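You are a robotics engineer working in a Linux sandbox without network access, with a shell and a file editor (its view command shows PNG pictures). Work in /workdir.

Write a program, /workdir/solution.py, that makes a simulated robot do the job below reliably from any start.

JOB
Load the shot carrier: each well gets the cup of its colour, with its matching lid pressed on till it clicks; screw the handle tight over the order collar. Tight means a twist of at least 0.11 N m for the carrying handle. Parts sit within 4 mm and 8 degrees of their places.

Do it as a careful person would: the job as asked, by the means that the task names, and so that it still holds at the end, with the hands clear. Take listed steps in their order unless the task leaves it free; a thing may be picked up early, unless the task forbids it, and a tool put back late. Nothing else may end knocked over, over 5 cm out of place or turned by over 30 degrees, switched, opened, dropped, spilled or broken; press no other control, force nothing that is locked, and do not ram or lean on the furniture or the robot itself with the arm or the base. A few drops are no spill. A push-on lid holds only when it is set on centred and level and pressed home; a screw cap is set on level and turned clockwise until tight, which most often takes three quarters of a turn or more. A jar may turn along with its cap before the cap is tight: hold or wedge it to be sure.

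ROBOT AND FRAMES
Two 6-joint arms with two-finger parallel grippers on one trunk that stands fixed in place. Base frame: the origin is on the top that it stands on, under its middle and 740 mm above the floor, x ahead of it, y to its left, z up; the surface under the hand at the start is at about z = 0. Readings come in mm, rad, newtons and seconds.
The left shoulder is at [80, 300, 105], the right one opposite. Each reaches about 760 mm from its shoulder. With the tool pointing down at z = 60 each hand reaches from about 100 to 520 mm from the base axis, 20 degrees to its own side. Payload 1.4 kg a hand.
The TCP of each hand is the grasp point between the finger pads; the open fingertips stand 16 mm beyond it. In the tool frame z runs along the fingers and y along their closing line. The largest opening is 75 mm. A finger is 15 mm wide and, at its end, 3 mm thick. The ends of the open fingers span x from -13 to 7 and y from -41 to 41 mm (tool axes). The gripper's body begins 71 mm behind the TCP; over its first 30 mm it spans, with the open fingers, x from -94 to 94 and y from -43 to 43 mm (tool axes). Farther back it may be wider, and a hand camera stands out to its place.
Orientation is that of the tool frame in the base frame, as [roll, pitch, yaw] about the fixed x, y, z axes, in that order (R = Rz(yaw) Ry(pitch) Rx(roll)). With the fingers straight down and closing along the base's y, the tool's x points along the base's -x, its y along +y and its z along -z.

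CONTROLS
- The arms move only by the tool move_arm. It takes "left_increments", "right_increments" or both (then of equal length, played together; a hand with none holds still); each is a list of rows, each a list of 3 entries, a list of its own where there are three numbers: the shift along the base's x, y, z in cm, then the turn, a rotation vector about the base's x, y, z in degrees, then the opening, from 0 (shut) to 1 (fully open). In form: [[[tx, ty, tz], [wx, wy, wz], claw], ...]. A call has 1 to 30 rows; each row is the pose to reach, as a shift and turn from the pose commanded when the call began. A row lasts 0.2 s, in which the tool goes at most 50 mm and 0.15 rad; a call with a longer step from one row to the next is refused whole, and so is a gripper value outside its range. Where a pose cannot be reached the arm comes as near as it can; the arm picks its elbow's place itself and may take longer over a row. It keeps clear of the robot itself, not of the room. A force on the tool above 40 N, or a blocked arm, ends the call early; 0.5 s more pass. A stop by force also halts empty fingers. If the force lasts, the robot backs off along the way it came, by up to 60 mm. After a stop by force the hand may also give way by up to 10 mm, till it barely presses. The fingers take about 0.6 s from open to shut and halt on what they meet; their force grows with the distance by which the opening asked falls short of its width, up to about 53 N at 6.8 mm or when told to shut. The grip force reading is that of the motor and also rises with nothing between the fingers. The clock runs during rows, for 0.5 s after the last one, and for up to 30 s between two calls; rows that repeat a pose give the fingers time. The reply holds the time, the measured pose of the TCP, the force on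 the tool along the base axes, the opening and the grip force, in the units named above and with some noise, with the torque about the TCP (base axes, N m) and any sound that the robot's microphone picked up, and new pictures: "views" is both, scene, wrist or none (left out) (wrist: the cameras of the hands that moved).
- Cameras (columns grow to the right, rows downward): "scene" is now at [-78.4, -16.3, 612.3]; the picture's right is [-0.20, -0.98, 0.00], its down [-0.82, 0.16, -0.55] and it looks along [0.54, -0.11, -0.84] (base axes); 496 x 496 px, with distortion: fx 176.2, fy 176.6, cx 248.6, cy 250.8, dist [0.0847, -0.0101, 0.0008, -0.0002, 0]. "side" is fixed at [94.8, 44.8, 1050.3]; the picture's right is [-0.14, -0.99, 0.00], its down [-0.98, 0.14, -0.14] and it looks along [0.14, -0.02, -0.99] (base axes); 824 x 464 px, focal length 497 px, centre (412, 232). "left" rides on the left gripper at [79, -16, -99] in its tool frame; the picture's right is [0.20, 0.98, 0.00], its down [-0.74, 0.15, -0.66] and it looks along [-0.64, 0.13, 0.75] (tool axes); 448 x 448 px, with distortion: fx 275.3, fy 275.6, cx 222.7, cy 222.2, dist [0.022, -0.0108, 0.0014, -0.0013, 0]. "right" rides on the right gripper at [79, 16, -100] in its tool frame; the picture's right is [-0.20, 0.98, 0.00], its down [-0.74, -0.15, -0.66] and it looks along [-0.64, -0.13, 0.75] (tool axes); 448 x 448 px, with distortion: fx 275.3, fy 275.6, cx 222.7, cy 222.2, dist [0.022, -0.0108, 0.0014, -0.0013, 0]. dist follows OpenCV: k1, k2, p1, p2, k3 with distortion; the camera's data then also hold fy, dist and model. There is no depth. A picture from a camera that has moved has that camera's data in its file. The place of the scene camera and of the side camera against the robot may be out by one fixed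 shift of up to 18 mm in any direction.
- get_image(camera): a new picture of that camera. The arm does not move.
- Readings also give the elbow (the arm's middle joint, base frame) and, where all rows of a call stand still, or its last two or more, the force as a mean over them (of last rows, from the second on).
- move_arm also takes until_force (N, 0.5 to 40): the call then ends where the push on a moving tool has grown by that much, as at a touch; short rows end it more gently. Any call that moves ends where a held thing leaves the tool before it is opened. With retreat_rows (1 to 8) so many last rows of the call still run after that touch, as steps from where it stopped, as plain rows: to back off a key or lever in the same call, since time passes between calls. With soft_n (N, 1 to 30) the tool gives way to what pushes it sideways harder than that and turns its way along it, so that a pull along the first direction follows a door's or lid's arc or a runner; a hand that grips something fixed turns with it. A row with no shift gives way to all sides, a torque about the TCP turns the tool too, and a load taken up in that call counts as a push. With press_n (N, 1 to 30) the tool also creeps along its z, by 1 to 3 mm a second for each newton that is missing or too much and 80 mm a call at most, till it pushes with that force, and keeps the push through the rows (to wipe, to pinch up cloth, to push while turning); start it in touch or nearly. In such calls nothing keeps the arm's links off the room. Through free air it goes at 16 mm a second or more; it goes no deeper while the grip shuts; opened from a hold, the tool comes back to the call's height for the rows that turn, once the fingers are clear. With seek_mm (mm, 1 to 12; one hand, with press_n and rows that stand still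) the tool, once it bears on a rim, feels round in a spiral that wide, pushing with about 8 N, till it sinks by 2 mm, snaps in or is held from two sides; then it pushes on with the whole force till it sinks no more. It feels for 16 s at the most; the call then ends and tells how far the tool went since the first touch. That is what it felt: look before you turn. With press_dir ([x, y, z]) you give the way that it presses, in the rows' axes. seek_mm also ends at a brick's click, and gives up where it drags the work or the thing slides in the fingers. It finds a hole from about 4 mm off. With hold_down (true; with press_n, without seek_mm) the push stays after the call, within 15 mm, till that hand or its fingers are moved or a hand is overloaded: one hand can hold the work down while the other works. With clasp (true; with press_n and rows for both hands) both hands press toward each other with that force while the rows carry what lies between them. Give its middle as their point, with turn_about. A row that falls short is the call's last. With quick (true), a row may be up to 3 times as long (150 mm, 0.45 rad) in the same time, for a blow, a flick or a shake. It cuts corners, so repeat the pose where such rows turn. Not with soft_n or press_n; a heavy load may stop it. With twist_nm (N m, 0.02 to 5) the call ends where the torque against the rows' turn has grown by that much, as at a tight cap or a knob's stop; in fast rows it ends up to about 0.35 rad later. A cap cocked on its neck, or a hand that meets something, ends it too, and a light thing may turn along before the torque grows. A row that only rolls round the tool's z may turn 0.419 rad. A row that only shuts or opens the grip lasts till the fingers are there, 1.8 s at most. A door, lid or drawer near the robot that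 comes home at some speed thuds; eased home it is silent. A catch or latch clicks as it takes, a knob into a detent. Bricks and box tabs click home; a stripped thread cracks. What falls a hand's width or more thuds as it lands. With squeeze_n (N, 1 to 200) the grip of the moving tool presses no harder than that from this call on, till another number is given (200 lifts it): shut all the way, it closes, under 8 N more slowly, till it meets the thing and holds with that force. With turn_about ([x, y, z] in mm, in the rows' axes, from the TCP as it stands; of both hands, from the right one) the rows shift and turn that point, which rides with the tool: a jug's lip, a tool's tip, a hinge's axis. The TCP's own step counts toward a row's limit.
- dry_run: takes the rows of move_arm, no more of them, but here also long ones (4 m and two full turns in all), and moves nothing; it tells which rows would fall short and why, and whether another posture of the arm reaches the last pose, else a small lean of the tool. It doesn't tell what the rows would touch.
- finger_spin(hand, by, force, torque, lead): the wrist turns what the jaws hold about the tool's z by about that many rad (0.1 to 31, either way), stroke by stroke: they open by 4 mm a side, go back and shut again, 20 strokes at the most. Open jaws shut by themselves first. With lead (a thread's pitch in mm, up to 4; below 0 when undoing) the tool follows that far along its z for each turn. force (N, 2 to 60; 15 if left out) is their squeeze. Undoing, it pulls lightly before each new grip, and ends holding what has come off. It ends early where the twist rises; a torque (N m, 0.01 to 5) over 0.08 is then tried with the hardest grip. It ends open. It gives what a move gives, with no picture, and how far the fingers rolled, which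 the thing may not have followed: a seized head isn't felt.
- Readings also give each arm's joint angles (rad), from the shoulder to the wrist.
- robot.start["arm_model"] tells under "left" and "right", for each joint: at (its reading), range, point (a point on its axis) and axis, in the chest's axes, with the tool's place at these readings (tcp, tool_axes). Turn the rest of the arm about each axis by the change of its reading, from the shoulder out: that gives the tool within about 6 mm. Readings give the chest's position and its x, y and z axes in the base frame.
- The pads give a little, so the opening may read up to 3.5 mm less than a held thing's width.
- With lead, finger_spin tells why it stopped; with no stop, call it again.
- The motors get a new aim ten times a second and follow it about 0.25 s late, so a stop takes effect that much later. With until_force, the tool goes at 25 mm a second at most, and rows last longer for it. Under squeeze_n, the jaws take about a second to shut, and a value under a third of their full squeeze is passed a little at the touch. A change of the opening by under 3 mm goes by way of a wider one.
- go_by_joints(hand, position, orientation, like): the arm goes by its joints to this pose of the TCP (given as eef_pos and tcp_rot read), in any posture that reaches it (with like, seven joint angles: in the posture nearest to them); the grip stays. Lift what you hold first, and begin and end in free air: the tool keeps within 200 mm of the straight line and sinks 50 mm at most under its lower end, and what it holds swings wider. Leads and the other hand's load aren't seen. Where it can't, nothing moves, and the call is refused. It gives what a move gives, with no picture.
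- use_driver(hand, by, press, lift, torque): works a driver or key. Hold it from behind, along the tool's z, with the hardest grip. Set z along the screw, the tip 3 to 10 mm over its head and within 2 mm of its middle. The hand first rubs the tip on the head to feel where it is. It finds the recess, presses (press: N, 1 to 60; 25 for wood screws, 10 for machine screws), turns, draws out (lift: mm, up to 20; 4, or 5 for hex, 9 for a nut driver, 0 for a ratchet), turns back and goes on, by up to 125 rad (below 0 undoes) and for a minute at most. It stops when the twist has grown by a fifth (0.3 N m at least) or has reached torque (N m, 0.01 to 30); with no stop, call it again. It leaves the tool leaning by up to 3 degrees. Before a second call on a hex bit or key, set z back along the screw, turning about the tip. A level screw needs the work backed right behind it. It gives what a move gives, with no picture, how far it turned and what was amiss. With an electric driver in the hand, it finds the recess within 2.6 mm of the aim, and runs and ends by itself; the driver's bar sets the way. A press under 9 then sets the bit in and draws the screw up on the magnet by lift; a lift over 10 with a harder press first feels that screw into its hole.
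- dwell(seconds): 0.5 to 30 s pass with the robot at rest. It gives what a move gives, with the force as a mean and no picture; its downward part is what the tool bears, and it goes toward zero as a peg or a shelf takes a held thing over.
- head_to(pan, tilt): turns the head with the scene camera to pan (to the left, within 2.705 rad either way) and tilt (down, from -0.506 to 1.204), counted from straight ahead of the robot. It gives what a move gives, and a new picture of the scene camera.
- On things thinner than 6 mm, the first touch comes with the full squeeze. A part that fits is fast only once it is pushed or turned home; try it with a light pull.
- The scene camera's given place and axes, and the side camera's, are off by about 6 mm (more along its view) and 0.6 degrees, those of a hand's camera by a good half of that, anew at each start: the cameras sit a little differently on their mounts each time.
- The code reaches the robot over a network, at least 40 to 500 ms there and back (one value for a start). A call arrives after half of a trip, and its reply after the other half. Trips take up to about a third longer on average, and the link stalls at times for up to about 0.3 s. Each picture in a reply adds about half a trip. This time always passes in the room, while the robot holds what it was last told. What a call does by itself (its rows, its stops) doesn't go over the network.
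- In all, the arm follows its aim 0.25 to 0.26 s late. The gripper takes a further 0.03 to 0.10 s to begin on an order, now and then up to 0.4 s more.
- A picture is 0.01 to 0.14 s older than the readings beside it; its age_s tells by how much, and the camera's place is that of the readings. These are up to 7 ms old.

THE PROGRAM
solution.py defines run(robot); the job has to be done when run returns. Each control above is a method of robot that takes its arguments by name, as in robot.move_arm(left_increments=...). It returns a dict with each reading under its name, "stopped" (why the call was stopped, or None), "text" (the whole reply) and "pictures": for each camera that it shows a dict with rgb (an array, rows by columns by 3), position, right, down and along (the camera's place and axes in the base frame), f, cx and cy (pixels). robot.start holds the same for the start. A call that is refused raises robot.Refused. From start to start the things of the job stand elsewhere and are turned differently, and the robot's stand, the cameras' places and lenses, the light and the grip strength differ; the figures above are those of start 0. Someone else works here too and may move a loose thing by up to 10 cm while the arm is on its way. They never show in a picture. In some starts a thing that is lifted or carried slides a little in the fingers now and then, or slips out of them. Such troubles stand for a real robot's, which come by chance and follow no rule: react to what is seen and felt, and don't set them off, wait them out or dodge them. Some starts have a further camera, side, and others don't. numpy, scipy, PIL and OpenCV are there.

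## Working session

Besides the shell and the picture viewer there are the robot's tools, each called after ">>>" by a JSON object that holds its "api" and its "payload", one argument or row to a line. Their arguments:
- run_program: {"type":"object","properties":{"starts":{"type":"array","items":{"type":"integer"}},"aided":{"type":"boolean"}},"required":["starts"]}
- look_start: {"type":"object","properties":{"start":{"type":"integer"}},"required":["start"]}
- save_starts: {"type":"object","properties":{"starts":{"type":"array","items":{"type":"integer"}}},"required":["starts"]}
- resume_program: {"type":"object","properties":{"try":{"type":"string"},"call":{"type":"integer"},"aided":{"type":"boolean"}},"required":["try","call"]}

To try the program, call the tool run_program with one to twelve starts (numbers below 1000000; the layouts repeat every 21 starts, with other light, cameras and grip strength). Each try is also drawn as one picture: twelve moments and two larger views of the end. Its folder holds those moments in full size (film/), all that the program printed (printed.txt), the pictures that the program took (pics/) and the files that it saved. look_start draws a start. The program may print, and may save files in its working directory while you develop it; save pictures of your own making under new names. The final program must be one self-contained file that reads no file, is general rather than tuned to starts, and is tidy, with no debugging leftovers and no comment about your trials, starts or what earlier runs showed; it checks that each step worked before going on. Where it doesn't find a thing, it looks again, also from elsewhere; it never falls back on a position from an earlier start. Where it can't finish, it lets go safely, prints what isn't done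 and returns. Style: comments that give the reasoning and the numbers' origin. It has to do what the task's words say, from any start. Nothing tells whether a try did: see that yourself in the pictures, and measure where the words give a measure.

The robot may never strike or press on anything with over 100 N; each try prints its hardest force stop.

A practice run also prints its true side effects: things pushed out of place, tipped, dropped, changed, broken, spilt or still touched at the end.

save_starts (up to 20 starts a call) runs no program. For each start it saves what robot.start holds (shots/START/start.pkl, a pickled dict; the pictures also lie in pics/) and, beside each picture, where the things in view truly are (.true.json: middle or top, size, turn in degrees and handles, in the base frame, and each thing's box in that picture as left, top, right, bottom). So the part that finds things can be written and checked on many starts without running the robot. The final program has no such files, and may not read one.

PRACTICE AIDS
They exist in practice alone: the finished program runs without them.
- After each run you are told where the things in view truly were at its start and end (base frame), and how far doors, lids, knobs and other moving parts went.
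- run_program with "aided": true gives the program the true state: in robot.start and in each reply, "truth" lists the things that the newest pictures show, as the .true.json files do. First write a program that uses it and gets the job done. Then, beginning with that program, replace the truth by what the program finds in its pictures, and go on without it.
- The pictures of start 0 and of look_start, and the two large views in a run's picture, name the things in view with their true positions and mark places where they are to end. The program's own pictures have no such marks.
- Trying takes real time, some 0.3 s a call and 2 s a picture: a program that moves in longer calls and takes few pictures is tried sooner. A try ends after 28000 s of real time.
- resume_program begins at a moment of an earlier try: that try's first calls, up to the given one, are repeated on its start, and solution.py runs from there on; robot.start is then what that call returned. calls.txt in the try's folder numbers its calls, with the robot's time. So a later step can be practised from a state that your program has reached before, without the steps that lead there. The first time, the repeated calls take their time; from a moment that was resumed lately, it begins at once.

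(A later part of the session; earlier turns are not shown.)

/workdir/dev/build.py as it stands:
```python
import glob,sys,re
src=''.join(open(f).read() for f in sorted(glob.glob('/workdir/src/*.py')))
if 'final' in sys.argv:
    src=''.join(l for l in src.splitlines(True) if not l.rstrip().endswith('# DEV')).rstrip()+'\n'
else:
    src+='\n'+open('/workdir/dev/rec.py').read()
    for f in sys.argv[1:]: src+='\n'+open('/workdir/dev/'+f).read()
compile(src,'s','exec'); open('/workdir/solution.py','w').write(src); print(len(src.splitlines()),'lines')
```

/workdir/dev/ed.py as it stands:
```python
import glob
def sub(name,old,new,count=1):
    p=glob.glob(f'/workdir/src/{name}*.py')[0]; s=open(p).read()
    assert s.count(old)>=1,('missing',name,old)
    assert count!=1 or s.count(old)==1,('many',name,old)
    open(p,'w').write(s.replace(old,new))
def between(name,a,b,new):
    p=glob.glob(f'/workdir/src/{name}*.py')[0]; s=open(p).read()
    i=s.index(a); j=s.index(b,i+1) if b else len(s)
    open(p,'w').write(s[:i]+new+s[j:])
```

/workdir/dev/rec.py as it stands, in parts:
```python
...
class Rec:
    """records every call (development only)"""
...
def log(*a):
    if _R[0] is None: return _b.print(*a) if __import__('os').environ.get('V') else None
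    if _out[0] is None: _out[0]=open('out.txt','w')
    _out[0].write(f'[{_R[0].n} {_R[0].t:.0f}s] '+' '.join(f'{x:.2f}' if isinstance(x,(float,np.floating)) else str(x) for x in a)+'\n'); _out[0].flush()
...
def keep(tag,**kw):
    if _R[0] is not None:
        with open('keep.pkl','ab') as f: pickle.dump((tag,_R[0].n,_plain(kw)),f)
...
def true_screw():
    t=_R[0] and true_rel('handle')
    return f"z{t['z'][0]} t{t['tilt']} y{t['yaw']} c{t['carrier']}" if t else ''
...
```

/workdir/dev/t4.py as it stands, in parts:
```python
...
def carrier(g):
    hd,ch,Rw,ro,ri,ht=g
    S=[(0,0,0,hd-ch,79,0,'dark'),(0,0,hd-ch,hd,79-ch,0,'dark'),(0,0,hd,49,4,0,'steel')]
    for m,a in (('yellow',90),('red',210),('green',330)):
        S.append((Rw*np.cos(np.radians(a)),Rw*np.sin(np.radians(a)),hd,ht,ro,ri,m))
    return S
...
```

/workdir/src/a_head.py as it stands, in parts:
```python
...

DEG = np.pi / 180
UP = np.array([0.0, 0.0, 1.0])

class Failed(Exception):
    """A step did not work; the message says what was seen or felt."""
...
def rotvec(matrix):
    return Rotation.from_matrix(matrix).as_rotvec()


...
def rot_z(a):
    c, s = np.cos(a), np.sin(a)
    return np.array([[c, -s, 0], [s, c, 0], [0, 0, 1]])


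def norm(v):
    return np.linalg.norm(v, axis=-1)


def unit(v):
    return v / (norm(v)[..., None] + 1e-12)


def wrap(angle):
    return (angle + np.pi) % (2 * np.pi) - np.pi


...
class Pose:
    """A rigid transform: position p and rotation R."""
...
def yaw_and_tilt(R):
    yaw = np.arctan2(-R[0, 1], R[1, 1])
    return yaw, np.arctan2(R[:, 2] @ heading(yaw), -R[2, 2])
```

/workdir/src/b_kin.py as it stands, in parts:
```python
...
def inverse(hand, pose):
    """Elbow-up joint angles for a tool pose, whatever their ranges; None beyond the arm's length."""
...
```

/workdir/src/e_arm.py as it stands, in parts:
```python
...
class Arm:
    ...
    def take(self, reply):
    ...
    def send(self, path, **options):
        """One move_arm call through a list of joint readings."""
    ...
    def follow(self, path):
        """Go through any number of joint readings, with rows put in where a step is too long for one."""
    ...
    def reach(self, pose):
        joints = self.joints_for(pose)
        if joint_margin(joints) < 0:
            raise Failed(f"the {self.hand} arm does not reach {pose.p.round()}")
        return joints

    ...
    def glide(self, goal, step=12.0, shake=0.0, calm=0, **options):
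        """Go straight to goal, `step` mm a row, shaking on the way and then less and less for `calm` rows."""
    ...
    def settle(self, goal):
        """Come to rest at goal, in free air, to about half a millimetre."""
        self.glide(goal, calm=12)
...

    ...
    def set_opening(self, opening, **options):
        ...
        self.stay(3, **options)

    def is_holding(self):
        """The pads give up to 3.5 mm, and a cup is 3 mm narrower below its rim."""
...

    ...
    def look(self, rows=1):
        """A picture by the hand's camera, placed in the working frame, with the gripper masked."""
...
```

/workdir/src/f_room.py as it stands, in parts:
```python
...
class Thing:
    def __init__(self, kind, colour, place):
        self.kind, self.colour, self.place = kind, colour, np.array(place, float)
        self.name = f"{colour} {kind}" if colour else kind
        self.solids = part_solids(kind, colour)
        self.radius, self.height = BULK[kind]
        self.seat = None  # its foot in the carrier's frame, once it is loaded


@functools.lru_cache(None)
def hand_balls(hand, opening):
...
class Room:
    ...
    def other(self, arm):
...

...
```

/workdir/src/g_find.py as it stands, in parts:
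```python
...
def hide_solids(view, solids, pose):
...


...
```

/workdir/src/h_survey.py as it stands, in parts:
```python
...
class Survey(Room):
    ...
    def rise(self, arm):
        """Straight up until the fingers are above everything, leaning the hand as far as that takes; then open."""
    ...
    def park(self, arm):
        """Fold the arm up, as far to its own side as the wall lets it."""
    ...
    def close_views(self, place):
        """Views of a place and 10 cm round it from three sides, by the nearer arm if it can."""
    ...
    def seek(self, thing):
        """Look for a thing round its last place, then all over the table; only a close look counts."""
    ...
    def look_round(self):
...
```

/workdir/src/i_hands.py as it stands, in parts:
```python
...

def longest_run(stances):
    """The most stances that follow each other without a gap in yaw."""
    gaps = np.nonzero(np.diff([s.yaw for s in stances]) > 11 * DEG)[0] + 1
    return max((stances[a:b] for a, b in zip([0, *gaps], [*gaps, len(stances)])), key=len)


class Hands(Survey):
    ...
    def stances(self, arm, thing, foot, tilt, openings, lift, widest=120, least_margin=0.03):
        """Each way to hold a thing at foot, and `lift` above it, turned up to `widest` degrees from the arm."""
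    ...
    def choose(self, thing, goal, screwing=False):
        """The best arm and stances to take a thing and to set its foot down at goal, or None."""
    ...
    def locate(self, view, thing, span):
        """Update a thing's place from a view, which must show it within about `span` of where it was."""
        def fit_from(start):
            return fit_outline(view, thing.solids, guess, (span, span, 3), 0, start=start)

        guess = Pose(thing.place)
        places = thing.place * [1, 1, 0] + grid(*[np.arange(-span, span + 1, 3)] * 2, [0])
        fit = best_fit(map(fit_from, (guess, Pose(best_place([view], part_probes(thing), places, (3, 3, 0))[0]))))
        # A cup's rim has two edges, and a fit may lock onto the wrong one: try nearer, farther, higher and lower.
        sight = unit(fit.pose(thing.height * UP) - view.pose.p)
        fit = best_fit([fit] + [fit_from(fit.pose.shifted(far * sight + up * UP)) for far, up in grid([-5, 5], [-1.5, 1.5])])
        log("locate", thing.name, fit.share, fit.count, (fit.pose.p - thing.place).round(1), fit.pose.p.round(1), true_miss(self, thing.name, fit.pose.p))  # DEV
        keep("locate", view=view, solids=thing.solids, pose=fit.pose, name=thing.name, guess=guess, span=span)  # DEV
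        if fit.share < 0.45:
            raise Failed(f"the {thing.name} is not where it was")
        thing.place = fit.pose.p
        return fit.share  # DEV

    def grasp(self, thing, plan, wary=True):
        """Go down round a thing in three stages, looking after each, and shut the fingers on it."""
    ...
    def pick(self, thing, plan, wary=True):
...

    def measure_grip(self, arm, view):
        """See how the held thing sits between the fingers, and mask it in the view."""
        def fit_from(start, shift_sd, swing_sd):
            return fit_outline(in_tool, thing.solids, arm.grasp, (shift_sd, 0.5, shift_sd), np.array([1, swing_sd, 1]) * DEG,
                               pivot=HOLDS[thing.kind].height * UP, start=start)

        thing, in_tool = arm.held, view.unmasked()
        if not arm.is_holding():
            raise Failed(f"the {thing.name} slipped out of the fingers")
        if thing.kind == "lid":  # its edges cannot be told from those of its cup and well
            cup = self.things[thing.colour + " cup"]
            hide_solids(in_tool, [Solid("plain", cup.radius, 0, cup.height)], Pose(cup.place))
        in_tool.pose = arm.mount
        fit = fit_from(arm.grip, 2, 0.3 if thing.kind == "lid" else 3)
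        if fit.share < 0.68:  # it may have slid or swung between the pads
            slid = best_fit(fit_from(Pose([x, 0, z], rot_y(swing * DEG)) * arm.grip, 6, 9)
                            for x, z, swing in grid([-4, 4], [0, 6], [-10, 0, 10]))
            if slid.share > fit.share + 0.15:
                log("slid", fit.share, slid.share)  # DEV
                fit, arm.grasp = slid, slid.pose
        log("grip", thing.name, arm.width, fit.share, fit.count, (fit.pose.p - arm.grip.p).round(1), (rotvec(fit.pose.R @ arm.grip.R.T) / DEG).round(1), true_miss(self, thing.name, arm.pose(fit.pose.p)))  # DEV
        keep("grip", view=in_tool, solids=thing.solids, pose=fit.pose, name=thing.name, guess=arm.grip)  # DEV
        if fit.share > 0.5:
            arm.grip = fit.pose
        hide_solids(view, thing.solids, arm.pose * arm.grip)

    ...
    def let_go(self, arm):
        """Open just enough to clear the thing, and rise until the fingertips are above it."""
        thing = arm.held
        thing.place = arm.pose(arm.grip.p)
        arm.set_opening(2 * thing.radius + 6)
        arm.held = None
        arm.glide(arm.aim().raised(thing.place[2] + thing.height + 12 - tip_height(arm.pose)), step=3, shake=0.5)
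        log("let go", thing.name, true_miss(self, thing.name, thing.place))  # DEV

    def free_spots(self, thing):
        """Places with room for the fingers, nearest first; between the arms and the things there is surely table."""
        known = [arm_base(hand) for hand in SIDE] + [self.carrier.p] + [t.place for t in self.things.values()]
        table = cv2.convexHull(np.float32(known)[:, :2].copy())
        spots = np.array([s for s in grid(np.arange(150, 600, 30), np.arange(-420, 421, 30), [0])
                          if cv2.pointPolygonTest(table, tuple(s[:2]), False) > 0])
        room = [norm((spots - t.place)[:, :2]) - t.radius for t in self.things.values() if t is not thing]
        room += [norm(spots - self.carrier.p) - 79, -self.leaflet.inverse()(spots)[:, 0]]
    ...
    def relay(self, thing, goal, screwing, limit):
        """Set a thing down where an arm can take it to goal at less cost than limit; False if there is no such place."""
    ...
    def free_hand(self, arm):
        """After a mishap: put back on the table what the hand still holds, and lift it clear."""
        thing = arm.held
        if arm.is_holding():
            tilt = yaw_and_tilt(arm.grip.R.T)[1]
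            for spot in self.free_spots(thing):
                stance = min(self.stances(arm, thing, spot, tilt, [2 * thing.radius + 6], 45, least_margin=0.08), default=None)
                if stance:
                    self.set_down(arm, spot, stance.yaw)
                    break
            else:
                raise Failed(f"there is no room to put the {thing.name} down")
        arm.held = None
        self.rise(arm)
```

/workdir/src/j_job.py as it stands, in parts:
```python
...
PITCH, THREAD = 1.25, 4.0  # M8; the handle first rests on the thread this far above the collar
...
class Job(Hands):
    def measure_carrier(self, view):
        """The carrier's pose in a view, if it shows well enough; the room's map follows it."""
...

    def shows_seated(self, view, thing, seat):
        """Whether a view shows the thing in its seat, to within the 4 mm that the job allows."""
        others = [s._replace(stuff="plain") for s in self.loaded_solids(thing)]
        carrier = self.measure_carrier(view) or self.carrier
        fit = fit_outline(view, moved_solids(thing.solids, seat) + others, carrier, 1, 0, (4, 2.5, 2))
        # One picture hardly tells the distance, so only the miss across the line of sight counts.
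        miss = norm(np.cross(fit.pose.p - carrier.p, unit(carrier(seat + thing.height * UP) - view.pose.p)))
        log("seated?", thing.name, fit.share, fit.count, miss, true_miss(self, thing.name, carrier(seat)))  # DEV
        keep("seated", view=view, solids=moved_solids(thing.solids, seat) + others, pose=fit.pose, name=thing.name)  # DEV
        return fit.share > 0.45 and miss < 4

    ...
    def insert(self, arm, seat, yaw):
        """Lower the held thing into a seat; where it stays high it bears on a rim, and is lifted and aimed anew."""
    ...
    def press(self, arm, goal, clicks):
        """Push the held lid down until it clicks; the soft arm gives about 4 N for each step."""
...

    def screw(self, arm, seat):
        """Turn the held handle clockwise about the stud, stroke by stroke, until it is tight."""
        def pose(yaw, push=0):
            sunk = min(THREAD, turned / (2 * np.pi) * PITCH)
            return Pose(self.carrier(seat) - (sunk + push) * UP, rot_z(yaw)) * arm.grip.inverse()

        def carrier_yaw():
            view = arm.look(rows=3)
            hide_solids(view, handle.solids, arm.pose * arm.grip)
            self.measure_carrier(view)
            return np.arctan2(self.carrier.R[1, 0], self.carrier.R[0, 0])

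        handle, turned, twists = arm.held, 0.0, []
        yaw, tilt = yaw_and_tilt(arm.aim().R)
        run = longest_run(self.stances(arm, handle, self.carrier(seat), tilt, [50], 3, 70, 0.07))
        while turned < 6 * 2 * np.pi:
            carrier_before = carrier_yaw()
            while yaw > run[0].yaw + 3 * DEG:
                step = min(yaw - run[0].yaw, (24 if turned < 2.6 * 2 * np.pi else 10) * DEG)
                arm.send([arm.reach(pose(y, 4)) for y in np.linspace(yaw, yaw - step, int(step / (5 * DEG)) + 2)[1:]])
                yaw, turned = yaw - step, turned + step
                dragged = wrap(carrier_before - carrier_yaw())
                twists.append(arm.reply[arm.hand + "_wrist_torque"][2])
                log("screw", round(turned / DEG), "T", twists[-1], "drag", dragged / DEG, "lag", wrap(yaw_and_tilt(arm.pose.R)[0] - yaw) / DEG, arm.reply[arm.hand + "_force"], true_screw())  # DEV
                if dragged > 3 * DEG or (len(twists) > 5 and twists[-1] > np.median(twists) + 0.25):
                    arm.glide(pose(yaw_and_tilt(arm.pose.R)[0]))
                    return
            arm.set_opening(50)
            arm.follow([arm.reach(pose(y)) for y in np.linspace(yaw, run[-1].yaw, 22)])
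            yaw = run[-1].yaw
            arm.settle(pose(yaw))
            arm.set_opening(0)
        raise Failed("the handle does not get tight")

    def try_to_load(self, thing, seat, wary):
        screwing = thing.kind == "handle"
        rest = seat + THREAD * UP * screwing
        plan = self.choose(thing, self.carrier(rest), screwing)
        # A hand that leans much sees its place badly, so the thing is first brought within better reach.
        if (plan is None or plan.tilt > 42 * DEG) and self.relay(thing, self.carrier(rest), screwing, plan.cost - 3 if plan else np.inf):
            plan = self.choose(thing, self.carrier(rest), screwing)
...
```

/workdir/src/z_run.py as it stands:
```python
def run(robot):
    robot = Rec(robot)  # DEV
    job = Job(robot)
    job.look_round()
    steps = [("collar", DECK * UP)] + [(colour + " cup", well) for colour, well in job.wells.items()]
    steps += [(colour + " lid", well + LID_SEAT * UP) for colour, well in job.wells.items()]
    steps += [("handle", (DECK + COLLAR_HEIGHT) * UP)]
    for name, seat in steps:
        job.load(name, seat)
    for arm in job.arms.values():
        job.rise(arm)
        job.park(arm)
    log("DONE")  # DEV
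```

```bash
cd /workdir; ls runs/016_start5; head -70 runs/016_start5/printed.txt | cut -c1-170; tail -40 runs/016_start5/solution.py | cut -c1-200
```

```text
calls.txt
film
film.png
pics
printed.txt
solution.py
-10 0 0.16 4.9 None None 68.0 176.0
t: 1163.6
left_eef_pos: [192.6, 401.1, 167.3]
left_tcp_rot: [-3.135, 0.252, -2.518]
left_force: [0.1, -0.4, -0.6]
left_mean force: [-0.14, 0.03, -0.05]
left_wrist_torque: [-0.01, 0.01, 0.02]
left_grip_width: 74.7
left_grip_force: 0.0
left_joint angles: [-0.658, -0.445, 0.0, 1.984, 1.351, 1.555, -0.033]
left_elbow: [-14.1, 242.9, 343.1]
right_eef_pos: [411.4, -107.9, 130.2]
right_tcp_rot: [-3.126, 0.431, -1.725]
right_force: [3.0, 0.8, 4.9]
right_mean force: [3.31, 0.11, 6.82]
right_wrist_torque: [0.02, 0.1, 0.16]
right_grip_width: 30.3
right_grip_force: 53.0
right_joint angles: [0.443, 0.349, 0.0, 1.391, 1.134, 1.227, -0.923]
right_elbow: [160.1, -253.0, 353.1]
right joints allow a turn about the tool's z of: [3.142, -1.047]
chest position: [0.0, -0.0, 105.0]
chest axes: [[1.0, 0.0, 0.0001], [0.0, 1.0, 0.0], [-0.0001, 0.0, 1.0]]
head pan, tilt: [-0.152, 1.009]
0 -5 0.39 5.7 None None 66.0 176.0
0 -5 0.45 5.8 None None 63.0 174.0
0 -5 0.45 5.3 None None 58.0 171.0
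0 -5 0.43 4.1 None None 54.0 168.0
-15 0 0.37 11.8 None None 54.0 168.0
0 -5 0.65 10.6 None None 51.0 168.0
0 -5 0.55 8.6 None None 47.0 165.0
0 -5 0.54 8.2 None None 43.0 161.0
0 -5 0.56 7.7 None None 38.0 157.0
-20 0 0.49 15.4 None None 38.0 157.0
0 -5 0.53 15.3 None None 34.0 153.0
0 -5 0.54 13.6 None None 31.0 151.0
0 -5 0.57 13.8 None None 30.0 150.0
0 -5 0.37 12.9 None None 27.0 147.0
0 -5 0.38 11.9 None None 27.0 147.0
def run(robot):
    def go(dz,a):
        robot.move_arm(right_increments=[[[0,0,dz/10*k/3],[0,0,a*k/3],0] for k in (1,2,3)])
        r=robot.move_arm(right_increments=[[[0,0,0],[0,0,0],0]]*4,views='wrist')
        T={t['name']:t for t in r['truth']}
        print(dz,a,r['right_wrist_torque'][2],r['right_force'][2],r.get('heard'),r['stopped'],T['carrying handle']['yaw'],T['shot carrier']['yaw'])
        return r
    r=go(-10,0); print(r['text'][:900])
    for k in range(4): go(0,-5)
    go(-15,0)
    for k in range(4): go(0,-5)
    go(-20,0)
    for k in range(5): go(0,-5)
```

```bash
cd /workdir/dev && cat > /tmp/e1.py <<'EOF'
from ed import *
sub('i_','''        if fit.share < 0.45:
            raise Failed(f"the {thing.name} is not where it was")''','''        if fit.share < least_share(thing):
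            raise Failed(f"the {thing.name} is not where it was")''')
sub('i_','''def longest_run(''','''def least_share(thing):
    """How much of its outline a thing shows at least; the handle's chrome shaft mirrors the table behind it."""
    return 0.3 if thing.kind == "handle" else 0.45


def longest_run(''')
sub('i_','''        if thing.kind == "lid":  # its edges cannot be told from those of its cup and well
            cup = self.things[thing.colour + " cup"]
            hide_solids(in_tool, [Solid("plain", cup.radius, 0, cup.height)], Pose(cup.place))
''','''        for other in self.things.values():
            if other.kind == "cup" and thing.kind == "lid" and other.colour == thing.colour:  # their edges look alike
                hide_solids(in_tool, [Solid("plain", other.radius, 0, other.height)], Pose(other.place))
            elif other.seat is not None and (other.place - arm.pose.p)[:2] @ unit((view.pose.p - arm.pose.p)[:2]) > 25:
                hide_solids(in_tool, other.solids, Pose(other.place))
''')
sub('i_','''        if fit.share > 0.5:
            arm.grip = fit.pose''','''        if fit.share > least_share(thing) + 0.05:
            arm.grip = fit.pose''')
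sub('i_','''        thing = arm.held
        if arm.is_holding():
            tilt =''','''        thing = arm.held
        if arm.is_holding() and thing.turned:
            self.let_go(arm)
        elif arm.is_holding():
            tilt =''')
sub('f_','''        self.seat = None  # its foot in the carrier's frame, once it is loaded
''','''        self.seat = None  # its foot in the carrier's frame, once it is loaded
        self.turned = 0.0  # how far it has been screwed on
        self.fastened = kind not in ("lid", "handle")  # the others need only sit in their seats
''')
between('j_','    def screw(self, arm, seat):',None,'''    def screw(self, arm, seat):
        """Turn the held handle clockwise about the stud, stroke by stroke, until it is tight.

        The loaded carrier turns along on the table from about 0.15 N m, too near the 0.11 that is asked for.
        So near the end the hand aims 14 mm too deep: that presses with 6 N, under which it holds to 0.4 N m.
        """
        def pose(yaw, push=0):
            proud = max(0, THREAD - handle.turned / TURN * PITCH)
            return Pose(self.carrier(seat) + (proud - push) * UP, rot_z(yaw)) * arm.grip.inverse()

        def carrier_turn():
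            view, before = arm.look(rows=3), self.carrier
            hide_solids(view, handle.solids, arm.pose * arm.grip)
            self.measure_carrier(view)
            return rotvec(before.R @ self.carrier.R.T)[2]

        handle, twists, dragged, resisted = arm.held, [0.0], 0.0, False
        yaw, tilt = yaw_and_tilt(arm.aim().R)
        run = longest_run(self.stances(arm, handle, self.carrier(seat), tilt, [50], 6, 70, 0.07))
        if len(run) < 3:
            raise Failed("there is no room to turn the handle")
        while handle.turned < 2 * THREAD / PITCH * TURN:
            carrier_turn()
            while yaw > run[0].yaw + 3 * DEG:
                ending = resisted or handle.turned > (THREAD / PITCH - 0.35) * TURN
                step, push = min(yaw - run[0].yaw, (7 if ending else 24) * DEG), 14 if ending else 4
                arm.send([arm.reach(pose(y, push)) for y in np.linspace(yaw, yaw - step, int(step / (5 * DEG)) + 2)])
                yaw -= step
                handle.turned += step
                dragged += carrier_turn()
                twists.append(arm.reply[arm.hand + "_wrist_torque"][2])
                log("screw", round(handle.turned / DEG), "T", twists[-1], "drag", dragged / DEG, "lag", wrap(yaw_and_tilt(arm.pose.R)[0] - yaw) / DEG, arm.reply[arm.hand + "_force"], true_screw())  # DEV
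                # Turning freely, the reading scatters by 0.06 N m about its median.
                if dragged > 4 * DEG or twists[-1] > np.median(twists) + 0.25:
                    if ending:
                        arm.glide(pose(yaw_and_tilt(arm.pose.R)[0]), step=4)
                        return
                    resisted, dragged = True, 0.0
            arm.glide(pose(yaw), step=4)
            arm.set_opening(50)
            arm.follow([arm.reach(pose(y)) for y in np.linspace(yaw, run[-1].yaw, 22)])
            yaw = run[-1].yaw
            arm.settle(pose(yaw))
            arm.set_opening(0)
            if not arm.is_holding():
                raise Failed("the handle did not stay on the stud")
        raise Failed("the handle does not get tight")

    def plan_for(self, thing, goal):
        """A hand that leans much sees its place badly, so a far thing is first brought within better reach."""
        screwing = thing.kind == "handle"
        plan = self.choose(thing, goal, screwing)
        if (plan is None or plan.tilt > 42 * DEG) and not thing.turned:
            if self.relay(thing, goal, screwing, plan.cost - 3 if plan else np.inf):
                plan = self.choose(thing, goal, screwing)
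        if plan is None:
            raise Failed(f"no arm can take the {thing.name} to the carrier")
        log("plan", thing.name, plan.cost, plan.arm.hand, plan.tilt / DEG, plan.take.yaw / DEG, plan.take.opening, plan.put.yaw / DEG)  # DEV
        return plan

    def mount(self, thing, seat, wary):
        """Take a thing to its seat, fasten it and let go; returns a view of the result."""
        rest = seat + THREAD * UP * (thing.kind == "handle")
        plan = self.plan_for(thing, self.carrier(rest))
        arm = plan.arm
        if thing.turned:  # already on the thread, so it must not be lifted
            self.grasp(thing, plan._replace(take=plan.put), wary=False)
        else:
            self.pick(thing, plan, wary)
            clicks = arm.clicks
            goal = self.insert(arm, rest, plan.put.yaw)
            if thing.kind == "lid":
                self.press(arm, goal, clicks)
        if thing.kind == "handle":
            keep("screw", job=self, seat=seat, hand=arm.hand)  # DEV
            self.screw(arm, seat)
        thing.fastened = True
        self.let_go(arm)
        arm.opening = WIDE
        return arm.look(rows=2)

    def is_seated(self, thing, seat, view=None):
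        """Check a thing's seat in a view and, if that does not show it there, from three more sides."""
        thing.seat = seat
        if not (view and self.shows_seated(view, thing)):
            for arm in self.arms.values():
                self.rise(arm)
            if not any(self.shows_seated(other, thing) for other in self.close_views(self.carrier.p)):
                thing.seat, thing.turned = None, 0.0
        return thing.seat is not None

    def load(self, thing, seat):
        """Mount a thing; after a mishap, free the hands, find out where it is now and go on from there."""
        keep("load", job=self, name=thing.name, seat=seat)  # DEV
        view = None
        for attempt in range(6):
            try:
                if attempt and thing.seat is None:
                    self.seek(thing)
                if thing.seat is None or not thing.fastened:
                    view = self.mount(thing, seat, wary=attempt < 3)
                if self.is_seated(thing, seat, view):
                    return
                trouble = f"the {thing.name} is not in its seat"
            except (Failed, self.robot.Refused) as error:
                trouble, view = error, None
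                over_carrier = [arm for arm in self.arms.values() if arm.held and norm((arm.pose.p - self.carrier.p)[:2]) < 90]
                for arm in self.arms.values():
                    self.free_hand(arm)
                if over_carrier:
                    self.is_seated(thing, seat)
            log("FAILED", trouble)  # DEV
        raise Failed(trouble)


''')
sub('j_','''    def shows_seated(self, view, thing, seat):
        """Whether a view shows the thing in its seat, to within the 4 mm that the job allows."""
        others =''','''    def shows_seated(self, view, thing):
        """Whether a view shows the thing in its seat, to within the 4 mm that the job allows."""
        seat, others = thing.seat,''')
sub('a_','DEG = np.pi / 180\n','DEG, TURN = np.pi / 180, 2 * np.pi\n')
open('/workdir/src/z_run.py','w').write('''def run(robot):
    robot = Rec(robot)  # DEV
    job = Job(robot)
    to_do = {"parts": None}
    try:
        job.look_round()
        to_do = {"collar": DECK * UP}
        to_do.update({colour + " cup": well for colour, well in job.wells.items()})
        to_do.update({colour + " lid": well + LID_SEAT * UP for colour, well in job.wells.items()})
        to_do["handle"] = (DECK + COLLAR_HEIGHT) * UP
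        for name, seat in list(to_do.items()):
            job.load(job.things[name], seat)
            del to_do[name]
        print("The carrier is loaded and its handle is tight.")
        log("DONE")  # DEV
    except (Failed, robot.Refused) as error:
        print(f"Stopped: {error}.  Not loaded: {', '.join(to_do)}.")
        log("STOPPED", error)  # DEV
    for arm in job.arms.values():
        job.withdraw(arm)
''')
sub('i_','''        arm.held = None
        self.rise(arm)

''','''        arm.held = None
        self.rise(arm)

    def withdraw(self, arm):
        try:
            self.free_hand(arm)
            self.park(arm)
        except (Failed, self.robot.Refused) as error:
            print(f"The {arm.hand} hand is not clear: {error}.")

''')
EOF
python3 /tmp/e1.py 2>&1 || PYTHONPATH=. python3 /tmp/e1.py; python3 build.py; sed -n '/def shows_seated/,/def line_up/p' ../src/j_job.py
```

```text
Traceback (most recent call last):
  File "/tmp/e1.py", line 1, in <module>
    from ed import *
ModuleNotFoundError: No module named 'ed'
1651 lines
    def shows_seated(self, view, thing):
        """Whether a view shows the thing in its seat, to within the 4 mm that the job allows."""
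        seat, others = thing.seat, [s._replace(stuff="plain") for s in self.loaded_solids(thing)]
        carrier = self.measure_carrier(view) or self.carrier
        fit = fit_outline(view, moved_solids(thing.solids, seat) + others, carrier, 1, 0, (4, 2.5, 2))
        # One picture hardly tells the distance, so only the miss across the line of sight counts.
        miss = norm(np.cross(fit.pose.p - carrier.p, unit(carrier(seat + thing.height * UP) - view.pose.p)))
        log("seated?", thing.name, fit.share, fit.count, miss, true_miss(self, thing.name, carrier(seat)))  # DEV
        keep("seated", view=view, solids=moved_solids(thing.solids, seat) + others, pose=fit.pose, name=thing.name)  # DEV
        return fit.share > 0.45 and miss < 4

    def line_up(self, arm, seat, yaw):
```

```bash
cd /workdir/dev && cat > /tmp/e2.py <<'EOF'
from ed import *
between('j_','''        thing.fastened = True
        self.let_go(arm)''',None,'''        thing.seat, thing.fastened = seat, True
        self.let_go(arm)
        arm.opening = WIDE
        if not self.shows_seated(arm.look(rows=2), thing):
            raise Failed(f"the {thing.name} does not show in its seat")

    def recover(self, thing, seat):
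        """After a mishap: free the hands and find out whether the thing is in its seat or where else it is."""
        for arm in self.arms.values():
            self.free_hand(arm)
        if norm((thing.place - self.carrier.p)[:2]) < 90:
            thing.seat = seat
            if any(self.shows_seated(view, thing) for view in self.close_views(self.carrier.p)):
                return
        thing.seat = None
        self.seek(thing)
        thing.turned, thing.fastened = 0.0, False

    def load(self, thing, seat):
        keep("load", job=self, name=thing.name, seat=seat)  # DEV
        for attempt in range(7):
            try:
                if attempt:
                    self.recover(thing, seat)
                if thing.seat is None or (thing.kind in ("lid", "handle") and not thing.fastened):
                    self.mount(thing, seat, wary=attempt < 3)
                return
            except (Failed, self.robot.Refused) as error:
                log("FAILED", error)  # DEV
                trouble = error
        raise Failed(trouble)


''')
sub('j_','fasten it and let go; returns a view of the result.','fasten it, let go and check that it is there.')
sub('f_','''        self.fastened = kind not in ("lid", "handle")  # the others need only sit in their seats
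''','''        self.fastened = False  # pressed on till it clicked, or screwed tight
''')
sub('i_','''                raise Failed(f"there is no room to put the {thing.name} down")
        arm.held = None''','''                raise Failed(f"there is no room to put the {thing.name} down")
        elif thing:  # a move ends where the thing leaves the fingers
            thing.place = arm.pose(arm.grip.p) * [1, 1, 0]
        arm.held = None''')
EOF
PYTHONPATH=. python3 /tmp/e2.py; python3 build.py; python3 t19.py | cut -c1-200
```

```text
1647 lines
0 r20/29 r30/16 r10/13 r10/13 r15/18 r25/19 r15/18 r25/14 -70..70 r200 r200 947 5.0s
1 r20/29 NONE-yellow cup r20/14 l40/21 r20/18 l35/26 r15/18 l35/21 -50..50 r200 r200 1008 4.9s
2 r20/27 l30/16 l15/13 r10/13 r15/20 r10/18 r20/18 l35/21 -50..50 r200 r200 1078 6.1s
3 r25/27 l10/13 l10/13 l15/13 l15/18 r15/18 r15/18 r15/13 -70..70 r200 r200 934 5.5s
4 r20/27 r25/15 r10/13 r25/16 r20/18 r20/18 r35/25 r30/17 -70..70 r200 r200 905 4.4s
5 r20/27 r20/14 r20/14 l20/16 r15/18 r15/18 l20/18 r25/14 -70..70 r200 r200 1067 5.7s
6 r20/28 l10/13 l10/13 l10/14 r15/18 r15/18 r15/18 l20/13 -70..70 r200 r200 1072 5.5s
7 l20/27 l10/13 l10/13 l15/13 r25/20 r15/18 l15/18 l35/18 -70..70 r200 r200 1057 6.0s
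8 l15/27 l15/13 l10/13 l15/13 l15/18 l15/18 l15/18 l30/17 -70..70 r200 r200 954 5.4s
9 NONE-collar r10/13 l10/13 l10/13 r25/20 r15/18 r25/19 l20/13 -70..70 r200 r200 1004 5.1s
10 r15/27 r15/13 l10/13 l20/13 r15/18 l15/18 r15/18 r30/16 -70..70 r200 r200 1037 5.5s
11 r20/28 r10/13 r15/13 r25/15 r15/18 r15/18 NONE-green lid r25/14 -70..70 r200 r200 801 3.9s
12 r25/27 r15/15 r15/13 l15/13 r15/18 r15/19 r15/18 r15/13 -70..70 r200 r200 1045 5.2s
13 r25/28 l15/13 l15/13 r20/14 l15/18 r25/19 r15/18 l30/16 -70..70 r200 r200 1216 6.1s
14 r25/27 l20/14 r15/13 r30/16 l25/19 r15/18 r25/20 r35/21 -60..60 r200 r200 1098 5.7s
15 r20/27 l15/13 r10/13 l25/15 l15/18 r15/18 r20/19 r30/19 -60..60 r200 r200 1065 5.6s
16 r15/28 l20/14 r25/16 r20/14 r15/18 r15/18 r15/22 r25/15 -70..70 r200 r200 1018 5.2s
17 r25/27 l20/14 l20/14 l10/13 r15/18 r15/18 r15/18 r15/13 -70..70 r200 r200 1059 6.0s
18 l25/27 l10/14 l5/15 l10/13 r35/25 l15/18 l15/18 l50/29 -70..70 r200 r200 1104 6.0s
19 r25/27 l30/18 l15/13 l20/14 r15/18 l15/18 r15/18 r25/15 -60..60 r200 r200 1108 6.3s
20 l25/27 l20/14 r20/13 l10/14 r15/18 r15/19 r15/18 l25/15 -60..60 r200 r200 1071 6.0s
```

>>> {"api": "run_program", "payload": {
  "starts": [3,4,7,10,13,15,16,17,18,19],
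  "aided": true
}}

```text
start 3: the program ran to its end; ended at 10 s after 8 calls; force stops 0; side effects: none; picture: runs/017_start3/film.png
truly, at the start (base frame, mm): shot carrier middle [286.0, -36.0, 25.0], turned -88.0 degrees; green shot cup middle [149.0, -158.0, 26.0], turned 46.0 degrees; yellow shot cup middle [348.0, 106.0, 26.0], turned -14.0 degrees; red shot cup middle [184.0, 196.0, 26.0], turned -65.0 degrees; order collar middle [480.0, -283.0, 10.0], turned 122.0 degrees; green shot lid middle [423.0, -110.0, 6.0], turned 126.0 degrees; yellow shot lid middle [203.0, 106.0, 6.0], turned -135.0 degrees; red shot lid middle [300.0, -191.0, 6.0], turned -25.0 degrees; carrying handle middle [129.0, 9.0, 52.0], turned 97.0 degrees; blue shot cup middle [370.0, 280.0, 26.0], turned -90.0 degrees; blue shot lid middle [350.0, -280.0, 6.0], turned -90.0 degrees; leaflet middle [598.0, 15.0, 133.0], turned -93.0 degrees
truly, at the end (base frame, mm): shot carrier middle [286.0, -36.0, 25.0], turned -88.0 degrees; green shot cup middle [149.0, -158.0, 26.0], turned 46.0 degrees; yellow shot cup middle [348.0, 106.0, 26.0], turned -14.0 degrees; red shot cup middle [184.0, 196.0, 26.0], turned -65.0 degrees; order collar middle [480.0, -283.0, 10.0], turned 122.0 degrees; green shot lid middle [423.0, -110.0, 6.0], turned 126.0 degrees; yellow shot lid middle [203.0, 106.0, 6.0], turned -135.0 degrees; red shot lid middle [300.0, -191.0, 6.0], turned -25.0 degrees; carrying handle middle [129.0, 9.0, 52.0], turned 97.0 degrees; blue shot cup middle [370.0, 280.0, 26.0], turned -90.0 degrees; blue shot lid middle [350.0, -280.0, 6.0], turned -90.0 degrees; leaflet middle [598.0, 15.0, 133.0], turned -93.0 degrees
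Stopped: the left camera does not see the carrier well.  Not loaded: parts.

start 4: the program ran to its end; ended at 108 s after 54 calls; force stops 0; side effects: none; picture: runs/017_start4/film.png
truly, at the start (base frame, mm): shot carrier middle [439.0, -59.0, 25.0], turned -6.0 degrees; green shot cup middle [417.0, 92.0, 26.0], turned 56.0 degrees; yellow shot cup middle [245.0, 185.0, 26.0], turned -129.0 degrees; red shot cup middle [254.0, 46.0, 26.0], turned 100.0 degrees; order collar middle [480.0, -342.0, 10.0], turned 73.0 degrees; green shot lid middle [599.0, -378.0, 6.0], turned -5.0 degrees; yellow shot lid middle [342.0, -219.0, 6.0], turned 64.0 degrees; red shot lid middle [256.0, -97.0, 6.0], turned -156.0 degrees; carrying handle middle [314.0, -20.0, 52.0], turned 172.0 degrees; blue shot lid middle [400.0, -380.0, 6.0], turned -90.0 degrees; blue shot cup middle [420.0, 180.0, 26.0], turned -90.0 degrees; leaflet middle [658.0, -87.0, 133.0], turned -88.0 degrees
truly, at the end (base frame, mm): shot carrier middle [439.0, -59.0, 25.0], turned -6.0 degrees; green shot cup middle [417.0, 92.0, 26.0], turned 56.0 degrees; yellow shot cup middle [245.0, 185.0, 26.0], turned -129.0 degrees; red shot cup middle [254.0, 46.0, 26.0], turned 100.0 degrees; order collar middle [480.0, -342.0, 10.0], turned 73.0 degrees; green shot lid middle [599.0, -378.0, 6.0], turned -5.0 degrees; yellow shot lid middle [342.0, -219.0, 6.0], turned 64.0 degrees; red shot lid middle [256.0, -97.0, 6.0], turned -156.0 degrees; carrying handle middle [314.0, -20.0, 52.0], turned 172.0 degrees; blue shot lid middle [400.0, -380.0, 6.0], turned -90.0 degrees; blue shot cup middle [420.0, 180.0, 26.0], turned -90.0 degrees
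Stopped: the left camera does not see the carrier well.  Not loaded: parts.

start 7: the program ran to its end; ended at 5 s after 7 calls; force stops 0; side effects: none; picture: runs/017_start7/film.png
truly, at the start (base frame, mm): shot carrier middle [251.0, 144.0, 25.0], turned 17.0 degrees; green shot cup middle [164.0, -151.0, 26.0], turned 113.0 degrees; yellow shot cup middle [270.0, -47.0, 26.0], turned -114.0 degrees; red shot cup middle [451.0, 175.0, 26.0], turned 117.0 degrees; order collar middle [348.0, -33.0, 10.0], turned 61.0 degrees; green shot lid middle [460.0, 47.0, 6.0], turned -162.0 degrees; yellow shot lid middle [236.0, -304.0, 6.0], turned -11.0 degrees; red shot lid middle [367.0, -170.0, 6.0], turned -132.0 degrees; carrying handle middle [273.0, -206.0, 52.0], turned -94.0 degrees; blue shot cup middle [420.0, 280.0, 26.0], turned -90.0 degrees; blue shot lid middle [400.0, -280.0, 6.0], turned -90.0 degrees; leaflet middle [658.0, -16.0, 133.0], turned -91.0 degrees
truly, at the end (base frame, mm): shot carrier middle [251.0, 144.0, 25.0], turned 17.0 degrees; green shot cup middle [164.0, -151.0, 26.0], turned 113.0 degrees; yellow shot cup middle [270.0, -47.0, 26.0], turned -114.0 degrees; red shot cup middle [451.0, 175.0, 26.0], turned 117.0 degrees; order collar middle [348.0, -33.0, 10.0], turned 61.0 degrees; green shot lid middle [460.0, 47.0, 6.0], turned -162.0 degrees; yellow shot lid middle [236.0, -304.0, 6.0], turned -11.0 degrees; red shot lid middle [367.0, -170.0, 6.0], turned -132.0 degrees; carrying handle middle [273.0, -206.0, 52.0], turned -94.0 degrees; blue shot cup middle [420.0, 280.0, 26.0], turned -90.0 degrees; blue shot lid middle [400.0, -280.0, 6.0], turned -90.0 degrees; leaflet middle [658.0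, -16.0, 133.0], turned -91.0 degrees
Stopped: the left camera does not see the carrier well.  Not loaded: parts.

start 10: the program ran to its end; ended at 10 s after 8 calls; force stops 0; side effects: none; picture: runs/017_start10/film.png
truly, at the start (base frame, mm): shot carrier middle [369.0, -18.0, 25.0], turned -81.0 degrees; green shot cup middle [290.0, 161.0, 26.0], turned 18.0 degrees; yellow shot cup middle [196.0, 89.0, 26.0], turned -2.0 degrees; red shot cup middle [403.0, 150.0, 26.0], turned 26.0 degrees; order collar middle [274.0, -190.0, 10.0], turned -35.0 degrees; green shot lid middle [270.0, -325.0, 6.0], turned -33.0 degrees; yellow shot lid middle [365.0, -207.0, 6.0], turned -16.0 degrees; red shot lid middle [128.0, -96.0, 6.0], turned 106.0 degrees; carrying handle middle [517.0, -69.0, 52.0], turned -127.0 degrees; blue shot cup middle [420.0, 230.0, 26.0], turned -90.0 degrees; blue shot lid middle [400.0, -330.0, 6.0], turned -90.0 degrees; leaflet middle [659.0, -40.0, 133.0], turned -90.0 degrees
truly, at the end (base frame, mm): shot carrier middle [369.0, -18.0, 25.0], turned -81.0 degrees; green shot cup middle [290.0, 161.0, 26.0], turned 18.0 degrees; yellow shot cup middle [196.0, 89.0, 26.0], turned -2.0 degrees; red shot cup middle [403.0, 150.0, 26.0], turned 26.0 degrees; order collar middle [274.0, -190.0, 10.0], turned -35.0 degrees; green shot lid middle [270.0, -325.0, 6.0], turned -33.0 degrees; yellow shot lid middle [365.0, -207.0, 6.0], turned -16.0 degrees; red shot lid middle [128.0, -96.0, 6.0], turned 106.0 degrees; carrying handle middle [517.0, -69.0, 52.0], turned -127.0 degrees; blue shot cup middle [420.0, 230.0, 26.0], turned -90.0 degrees; blue shot lid middle [400.0, -330.0, 6.0], turned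 -90.0 degrees; leaflet middle [659.0, -40.0, 133.0], turned -90.0 degrees
Stopped: the left camera does not see the carrier well.  Not loaded: parts.

start 13: the program ran to its end; ended at 6 s after 7 calls; force stops 0; side effects: none; picture: runs/017_start13/film.png
truly, at the start (base frame, mm): shot carrier middle [389.0, 24.0, 25.0], turned 162.0 degrees; green shot cup middle [357.0, -234.0, 26.0], turned -170.0 degrees; yellow shot cup middle [295.0, 348.0, 26.0], turned 10.0 degrees; red shot cup middle [210.0, 78.0, 26.0], turned 108.0 degrees; order collar middle [577.0, -325.0, 10.0], turned 112.0 degrees; green shot lid middle [243.0, -296.0, 6.0], turned 108.0 degrees; yellow shot lid middle [162.0, -11.0, 6.0], turned 123.0 degrees; red shot lid middle [323.0, -420.0, 6.0], turned 6.0 degrees; carrying handle middle [218.0, -193.0, 52.0], turned -37.0 degrees; blue shot lid middle [400.0, -330.0, 6.0], turned -90.0 degrees; blue shot cup middle [420.0, 230.0, 26.0], turned -90.0 degrees; leaflet middle [649.0, 7.0, 133.0], turned -88.0 degrees
truly, at the end (base frame, mm): shot carrier middle [389.0, 24.0, 25.0], turned 162.0 degrees; green shot cup middle [357.0, -234.0, 26.0], turned -170.0 degrees; yellow shot cup middle [295.0, 348.0, 26.0], turned 10.0 degrees; red shot cup middle [210.0, 78.0, 26.0], turned 108.0 degrees; order collar middle [577.0, -325.0, 10.0], turned 112.0 degrees; green shot lid middle [243.0, -296.0, 6.0], turned 108.0 degrees; yellow shot lid middle [162.0, -11.0, 6.0], turned 123.0 degrees; red shot lid middle [323.0, -420.0, 6.0], turned 6.0 degrees; carrying handle middle [218.0, -193.0, 52.0], turned -37.0 degrees; blue shot lid middle [400.0, -330.0, 6.0], turned -90.0 degrees; blue shot cup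 middle [420.0, 230.0, 26.0], turned -90.0 degrees; leaflet middle [649.0, 7.0, 133.0], turned -88.0 degrees
Stopped: the left camera does not see the carrier well.  Not loaded: parts.

start 15: the program ran to its end; ended at 7 s after 7 calls; force stops 0; side effects: none; picture: runs/017_start15/film.png
truly, at the start (base frame, mm): shot carrier middle [417.0, 11.0, 25.0], turned 7.0 degrees; green shot cup middle [278.0, 195.0, 26.0], turned 11.0 degrees; yellow shot cup middle [502.0, 172.0, 26.0], turned -132.0 degrees; red shot cup middle [274.0, 85.0, 26.0], turned 71.0 degrees; order collar middle [422.0, -139.0, 10.0], turned 104.0 degrees; green shot lid middle [302.0, -172.0, 6.0], turned 71.0 degrees; yellow shot lid middle [148.0, 87.0, 6.0], turned -64.0 degrees; red shot lid middle [219.0, -152.0, 6.0], turned 87.0 degrees; carrying handle middle [533.0, -263.0, 52.0], turned 153.0 degrees; blue shot cup middle [420.0, 330.0, 26.0], turned -90.0 degrees; blue shot lid middle [400.0, -230.0, 6.0], turned -90.0 degrees; leaflet middle [666.0, 36.0, 133.0], turned -91.0 degrees
truly, at the end (base frame, mm): shot carrier middle [417.0, 11.0, 25.0], turned 7.0 degrees; green shot cup middle [278.0, 195.0, 26.0], turned 11.0 degrees; yellow shot cup middle [502.0, 172.0, 26.0], turned -132.0 degrees; red shot cup middle [274.0, 85.0, 26.0], turned 71.0 degrees; order collar middle [422.0, -139.0, 10.0], turned 104.0 degrees; green shot lid middle [302.0, -172.0, 6.0], turned 71.0 degrees; yellow shot lid middle [148.0, 87.0, 6.0], turned -64.0 degrees; red shot lid middle [219.0, -152.0, 6.0], turned 87.0 degrees; carrying handle middle [533.0, -263.0, 52.0], turned 153.0 degrees; blue shot cup middle [420.0, 330.0, 26.0], turned -90.0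 degrees; blue shot lid middle [400.0, -230.0, 6.0], turned -90.0 degrees; leaflet middle [666.0, 36.0, 133.0], turned -91.0 degrees
Stopped: the left camera does not see the carrier well.  Not loaded: parts.

start 16: the program ran to its end; ended at 10 s after 8 calls; force stops 0; side effects: none; picture: runs/017_start16/film.png
truly, at the start (base frame, mm): shot carrier middle [426.0, -60.0, 25.0], turned 95.0 degrees; green shot cup middle [258.0, 76.0, 26.0], turned -148.0 degrees; yellow shot cup middle [302.0, 283.0, 26.0], turned -102.0 degrees; red shot cup middle [431.0, 84.0, 26.0], turned -125.0 degrees; order collar middle [427.0, -215.0, 10.0], turned -6.0 degrees; green shot lid middle [280.0, -47.0, 6.0], turned 77.0 degrees; yellow shot lid middle [338.0, -230.0, 6.0], turned 126.0 degrees; red shot lid middle [307.0, -343.0, 6.0], turned -42.0 degrees; carrying handle middle [201.0, -62.0, 52.0], turned 160.0 degrees; blue shot cup middle [420.0, 230.0, 26.0], turned -90.0 degrees; blue shot lid middle [400.0, -330.0, 6.0], turned -90.0 degrees; leaflet middle [641.0, -23.0, 133.0], turned -91.0 degrees
truly, at the end (base frame, mm): shot carrier middle [426.0, -60.0, 25.0], turned 95.0 degrees; green shot cup middle [258.0, 76.0, 26.0], turned -148.0 degrees; yellow shot cup middle [302.0, 283.0, 26.0], turned -102.0 degrees; red shot cup middle [431.0, 84.0, 26.0], turned -125.0 degrees; order collar middle [427.0, -215.0, 10.0], turned -6.0 degrees; green shot lid middle [280.0, -47.0, 6.0], turned 77.0 degrees; yellow shot lid middle [338.0, -230.0, 6.0], turned 126.0 degrees; red shot lid middle [307.0, -343.0, 6.0], turned -42.0 degrees; carrying handle middle [201.0, -62.0, 52.0], turned 160.0 degrees; blue shot cup middle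 [420.0, 230.0, 26.0], turned -90.0 degrees; blue shot lid middle [400.0, -330.0, 6.0], turned -90.0 degrees; leaflet middle [641.0, -23.0, 133.0], turned -91.0 degrees
Stopped: the left camera does not see the carrier well.  Not loaded: parts.

start 17: the program ran to its end; ended at 9 s after 7 calls; force stops 0; side effects: none; picture: runs/017_start17/film.png
truly, at the start (base frame, mm): shot carrier middle [226.0, -123.0, 25.0], turned 139.0 degrees; green shot cup middle [344.0, 59.0, 26.0], turned 166.0 degrees; yellow shot cup middle [274.0, 314.0, 26.0], turned -11.0 degrees; red shot cup middle [481.0, 80.0, 26.0], turned -26.0 degrees; order collar middle [410.0, -126.0, 10.0], turned 132.0 degrees; green shot lid middle [500.0, -248.0, 6.0], turned -3.0 degrees; yellow shot lid middle [484.0, -77.0, 6.0], turned 176.0 degrees; red shot lid middle [313.0, -355.0, 6.0], turned -163.0 degrees; carrying handle middle [490.0, -341.0, 52.0], turned 35.0 degrees; blue shot cup middle [420.0, 280.0, 26.0], turned -90.0 degrees; blue shot lid middle [400.0, -280.0, 6.0], turned -90.0 degrees; leaflet middle [659.0, 10.0, 133.0], turned -90.0 degrees
truly, at the end (base frame, mm): shot carrier middle [226.0, -123.0, 25.0], turned 139.0 degrees; green shot cup middle [344.0, 59.0, 26.0], turned 166.0 degrees; yellow shot cup middle [274.0, 314.0, 26.0], turned -11.0 degrees; red shot cup middle [481.0, 80.0, 26.0], turned -26.0 degrees; order collar middle [410.0, -126.0, 10.0], turned 132.0 degrees; green shot lid middle [500.0, -248.0, 6.0], turned -3.0 degrees; yellow shot lid middle [484.0, -77.0, 6.0], turned 176.0 degrees; red shot lid middle [313.0, -355.0, 6.0], turned -163.0 degrees; carrying handle middle [490.0, -341.0, 52.0], turned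 35.0 degrees; blue shot cup middle [420.0, 280.0, 26.0], turned -90.0 degrees; blue shot lid middle [400.0, -280.0, 6.0], turned -90.0 degrees; leaflet middle [659.0, 10.0, 133.0], turned -90.0 degrees
Stopped: the left camera does not see the carrier well.  Not loaded: parts.

start 18: the program ran to its end; ended at 670 s after 235 calls; force stops 0; side effects: none; picture: runs/017_start18/film.png
truly, at the start (base frame, mm): shot carrier middle [395.0, 199.0, 25.0], turned 87.0 degrees; green shot cup middle [135.0, 96.0, 26.0], turned 178.0 degrees; yellow shot cup middle [219.0, 293.0, 26.0], turned 83.0 degrees; red shot cup middle [162.0, 375.0, 26.0], turned -114.0 degrees; order collar middle [343.0, 72.0, 10.0], turned 139.0 degrees; green shot lid middle [216.0, 201.0, 6.0], turned -32.0 degrees; yellow shot lid middle [597.0, -171.0, 6.0], turned -43.0 degrees; red shot lid middle [161.0, -115.0, 6.0], turned -156.0 degrees; carrying handle middle [395.0, -231.0, 52.0], turned 22.0 degrees; blue shot cup middle [420.0, 430.0, 26.0], turned -90.0 degrees; blue shot lid middle [400.0, -130.0, 6.0], turned -90.0 degrees; leaflet middle [631.0, 125.0, 133.0], turned -84.0 degrees
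truly, at the end (base frame, mm): shot carrier middle [395.0, 199.0, 25.0], turned 87.0 degrees; green shot cup middle [421.0, 241.0, 42.0], turned -116.0 degrees; yellow shot cup middle [344.0, 201.0, 42.0], turned 123.0 degrees; red shot cup middle [417.0, 154.0, 42.0], turned -171.0 degrees; order collar middle [396.0, 199.0, 26.0], turned 170.0 degrees; green shot lid middle [421.0, 241.0, 66.0], turned -34.0 degrees; yellow shot lid middle [597.0, -171.0, 6.0], turned -43.0 degrees; red shot lid middle [161.0, -115.0, 6.0], turned -156.0 degrees; carrying handle middle [395.0, -231.0, 52.0], turned 22.0 degrees; blue shot cup middle [420.0, 430.0, 26.0], turned -90.0 degrees; blue shot lid middle [400.0, -130.0, 6.0], turned -90.0 degrees
Stopped: no arm can take the yellow lid to the carrier.  Not loaded: yellow lid, red lid, handle.

start 19: the program ran to its end; ended at 6 s after 7 calls; force stops 0; side effects: none; picture: runs/017_start19/film.png
truly, at the start (base frame, mm): shot carrier middle [417.0, -34.0, 25.0], turned -121.0 degrees; green shot cup middle [203.0, 267.0, 26.0], turned -63.0 degrees; yellow shot cup middle [305.0, 368.0, 26.0], turned 69.0 degrees; red shot cup middle [495.0, 173.0, 26.0], turned 69.0 degrees; order collar middle [517.0, -206.0, 10.0], turned -76.0 degrees; green shot lid middle [188.0, 125.0, 6.0], turned 39.0 degrees; yellow shot lid middle [275.0, -227.0, 6.0], turned 151.0 degrees; red shot lid middle [246.0, -17.0, 6.0], turned -86.0 degrees; carrying handle middle [484.0, -328.0, 52.0], turned -114.0 degrees; blue shot cup middle [420.0, 330.0, 26.0], turned -90.0 degrees; blue shot lid middle [400.0, -230.0, 6.0], turned -90.0 degrees; leaflet middle [655.0, 80.0, 133.0], turned -89.0 degrees
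truly, at the end (base frame, mm): shot carrier middle [417.0, -34.0, 25.0], turned -121.0 degrees; green shot cup middle [203.0, 267.0, 26.0], turned -63.0 degrees; yellow shot cup middle [305.0, 368.0, 26.0], turned 69.0 degrees; red shot cup middle [495.0, 173.0, 26.0], turned 69.0 degrees; order collar middle [517.0, -206.0, 10.0], turned -76.0 degrees; green shot lid middle [188.0, 125.0, 6.0], turned 39.0 degrees; yellow shot lid middle [275.0, -227.0, 6.0], turned 151.0 degrees; red shot lid middle [246.0, -17.0, 6.0], turned -86.0 degrees; carrying handle middle [484.0, -328.0, 52.0], turned -114.0 degrees; blue shot cup middle [420.0, 330.0, 26.0], turned -90.0 degrees; blue shot lid middle [400.0, -230.0, 6.0], turned -90.0 degrees; leaflet middle [655.0, 80.0, 133.0], turned -89.0 degrees
Stopped: the left camera does not see the carrier well.  Not loaded: parts.
```

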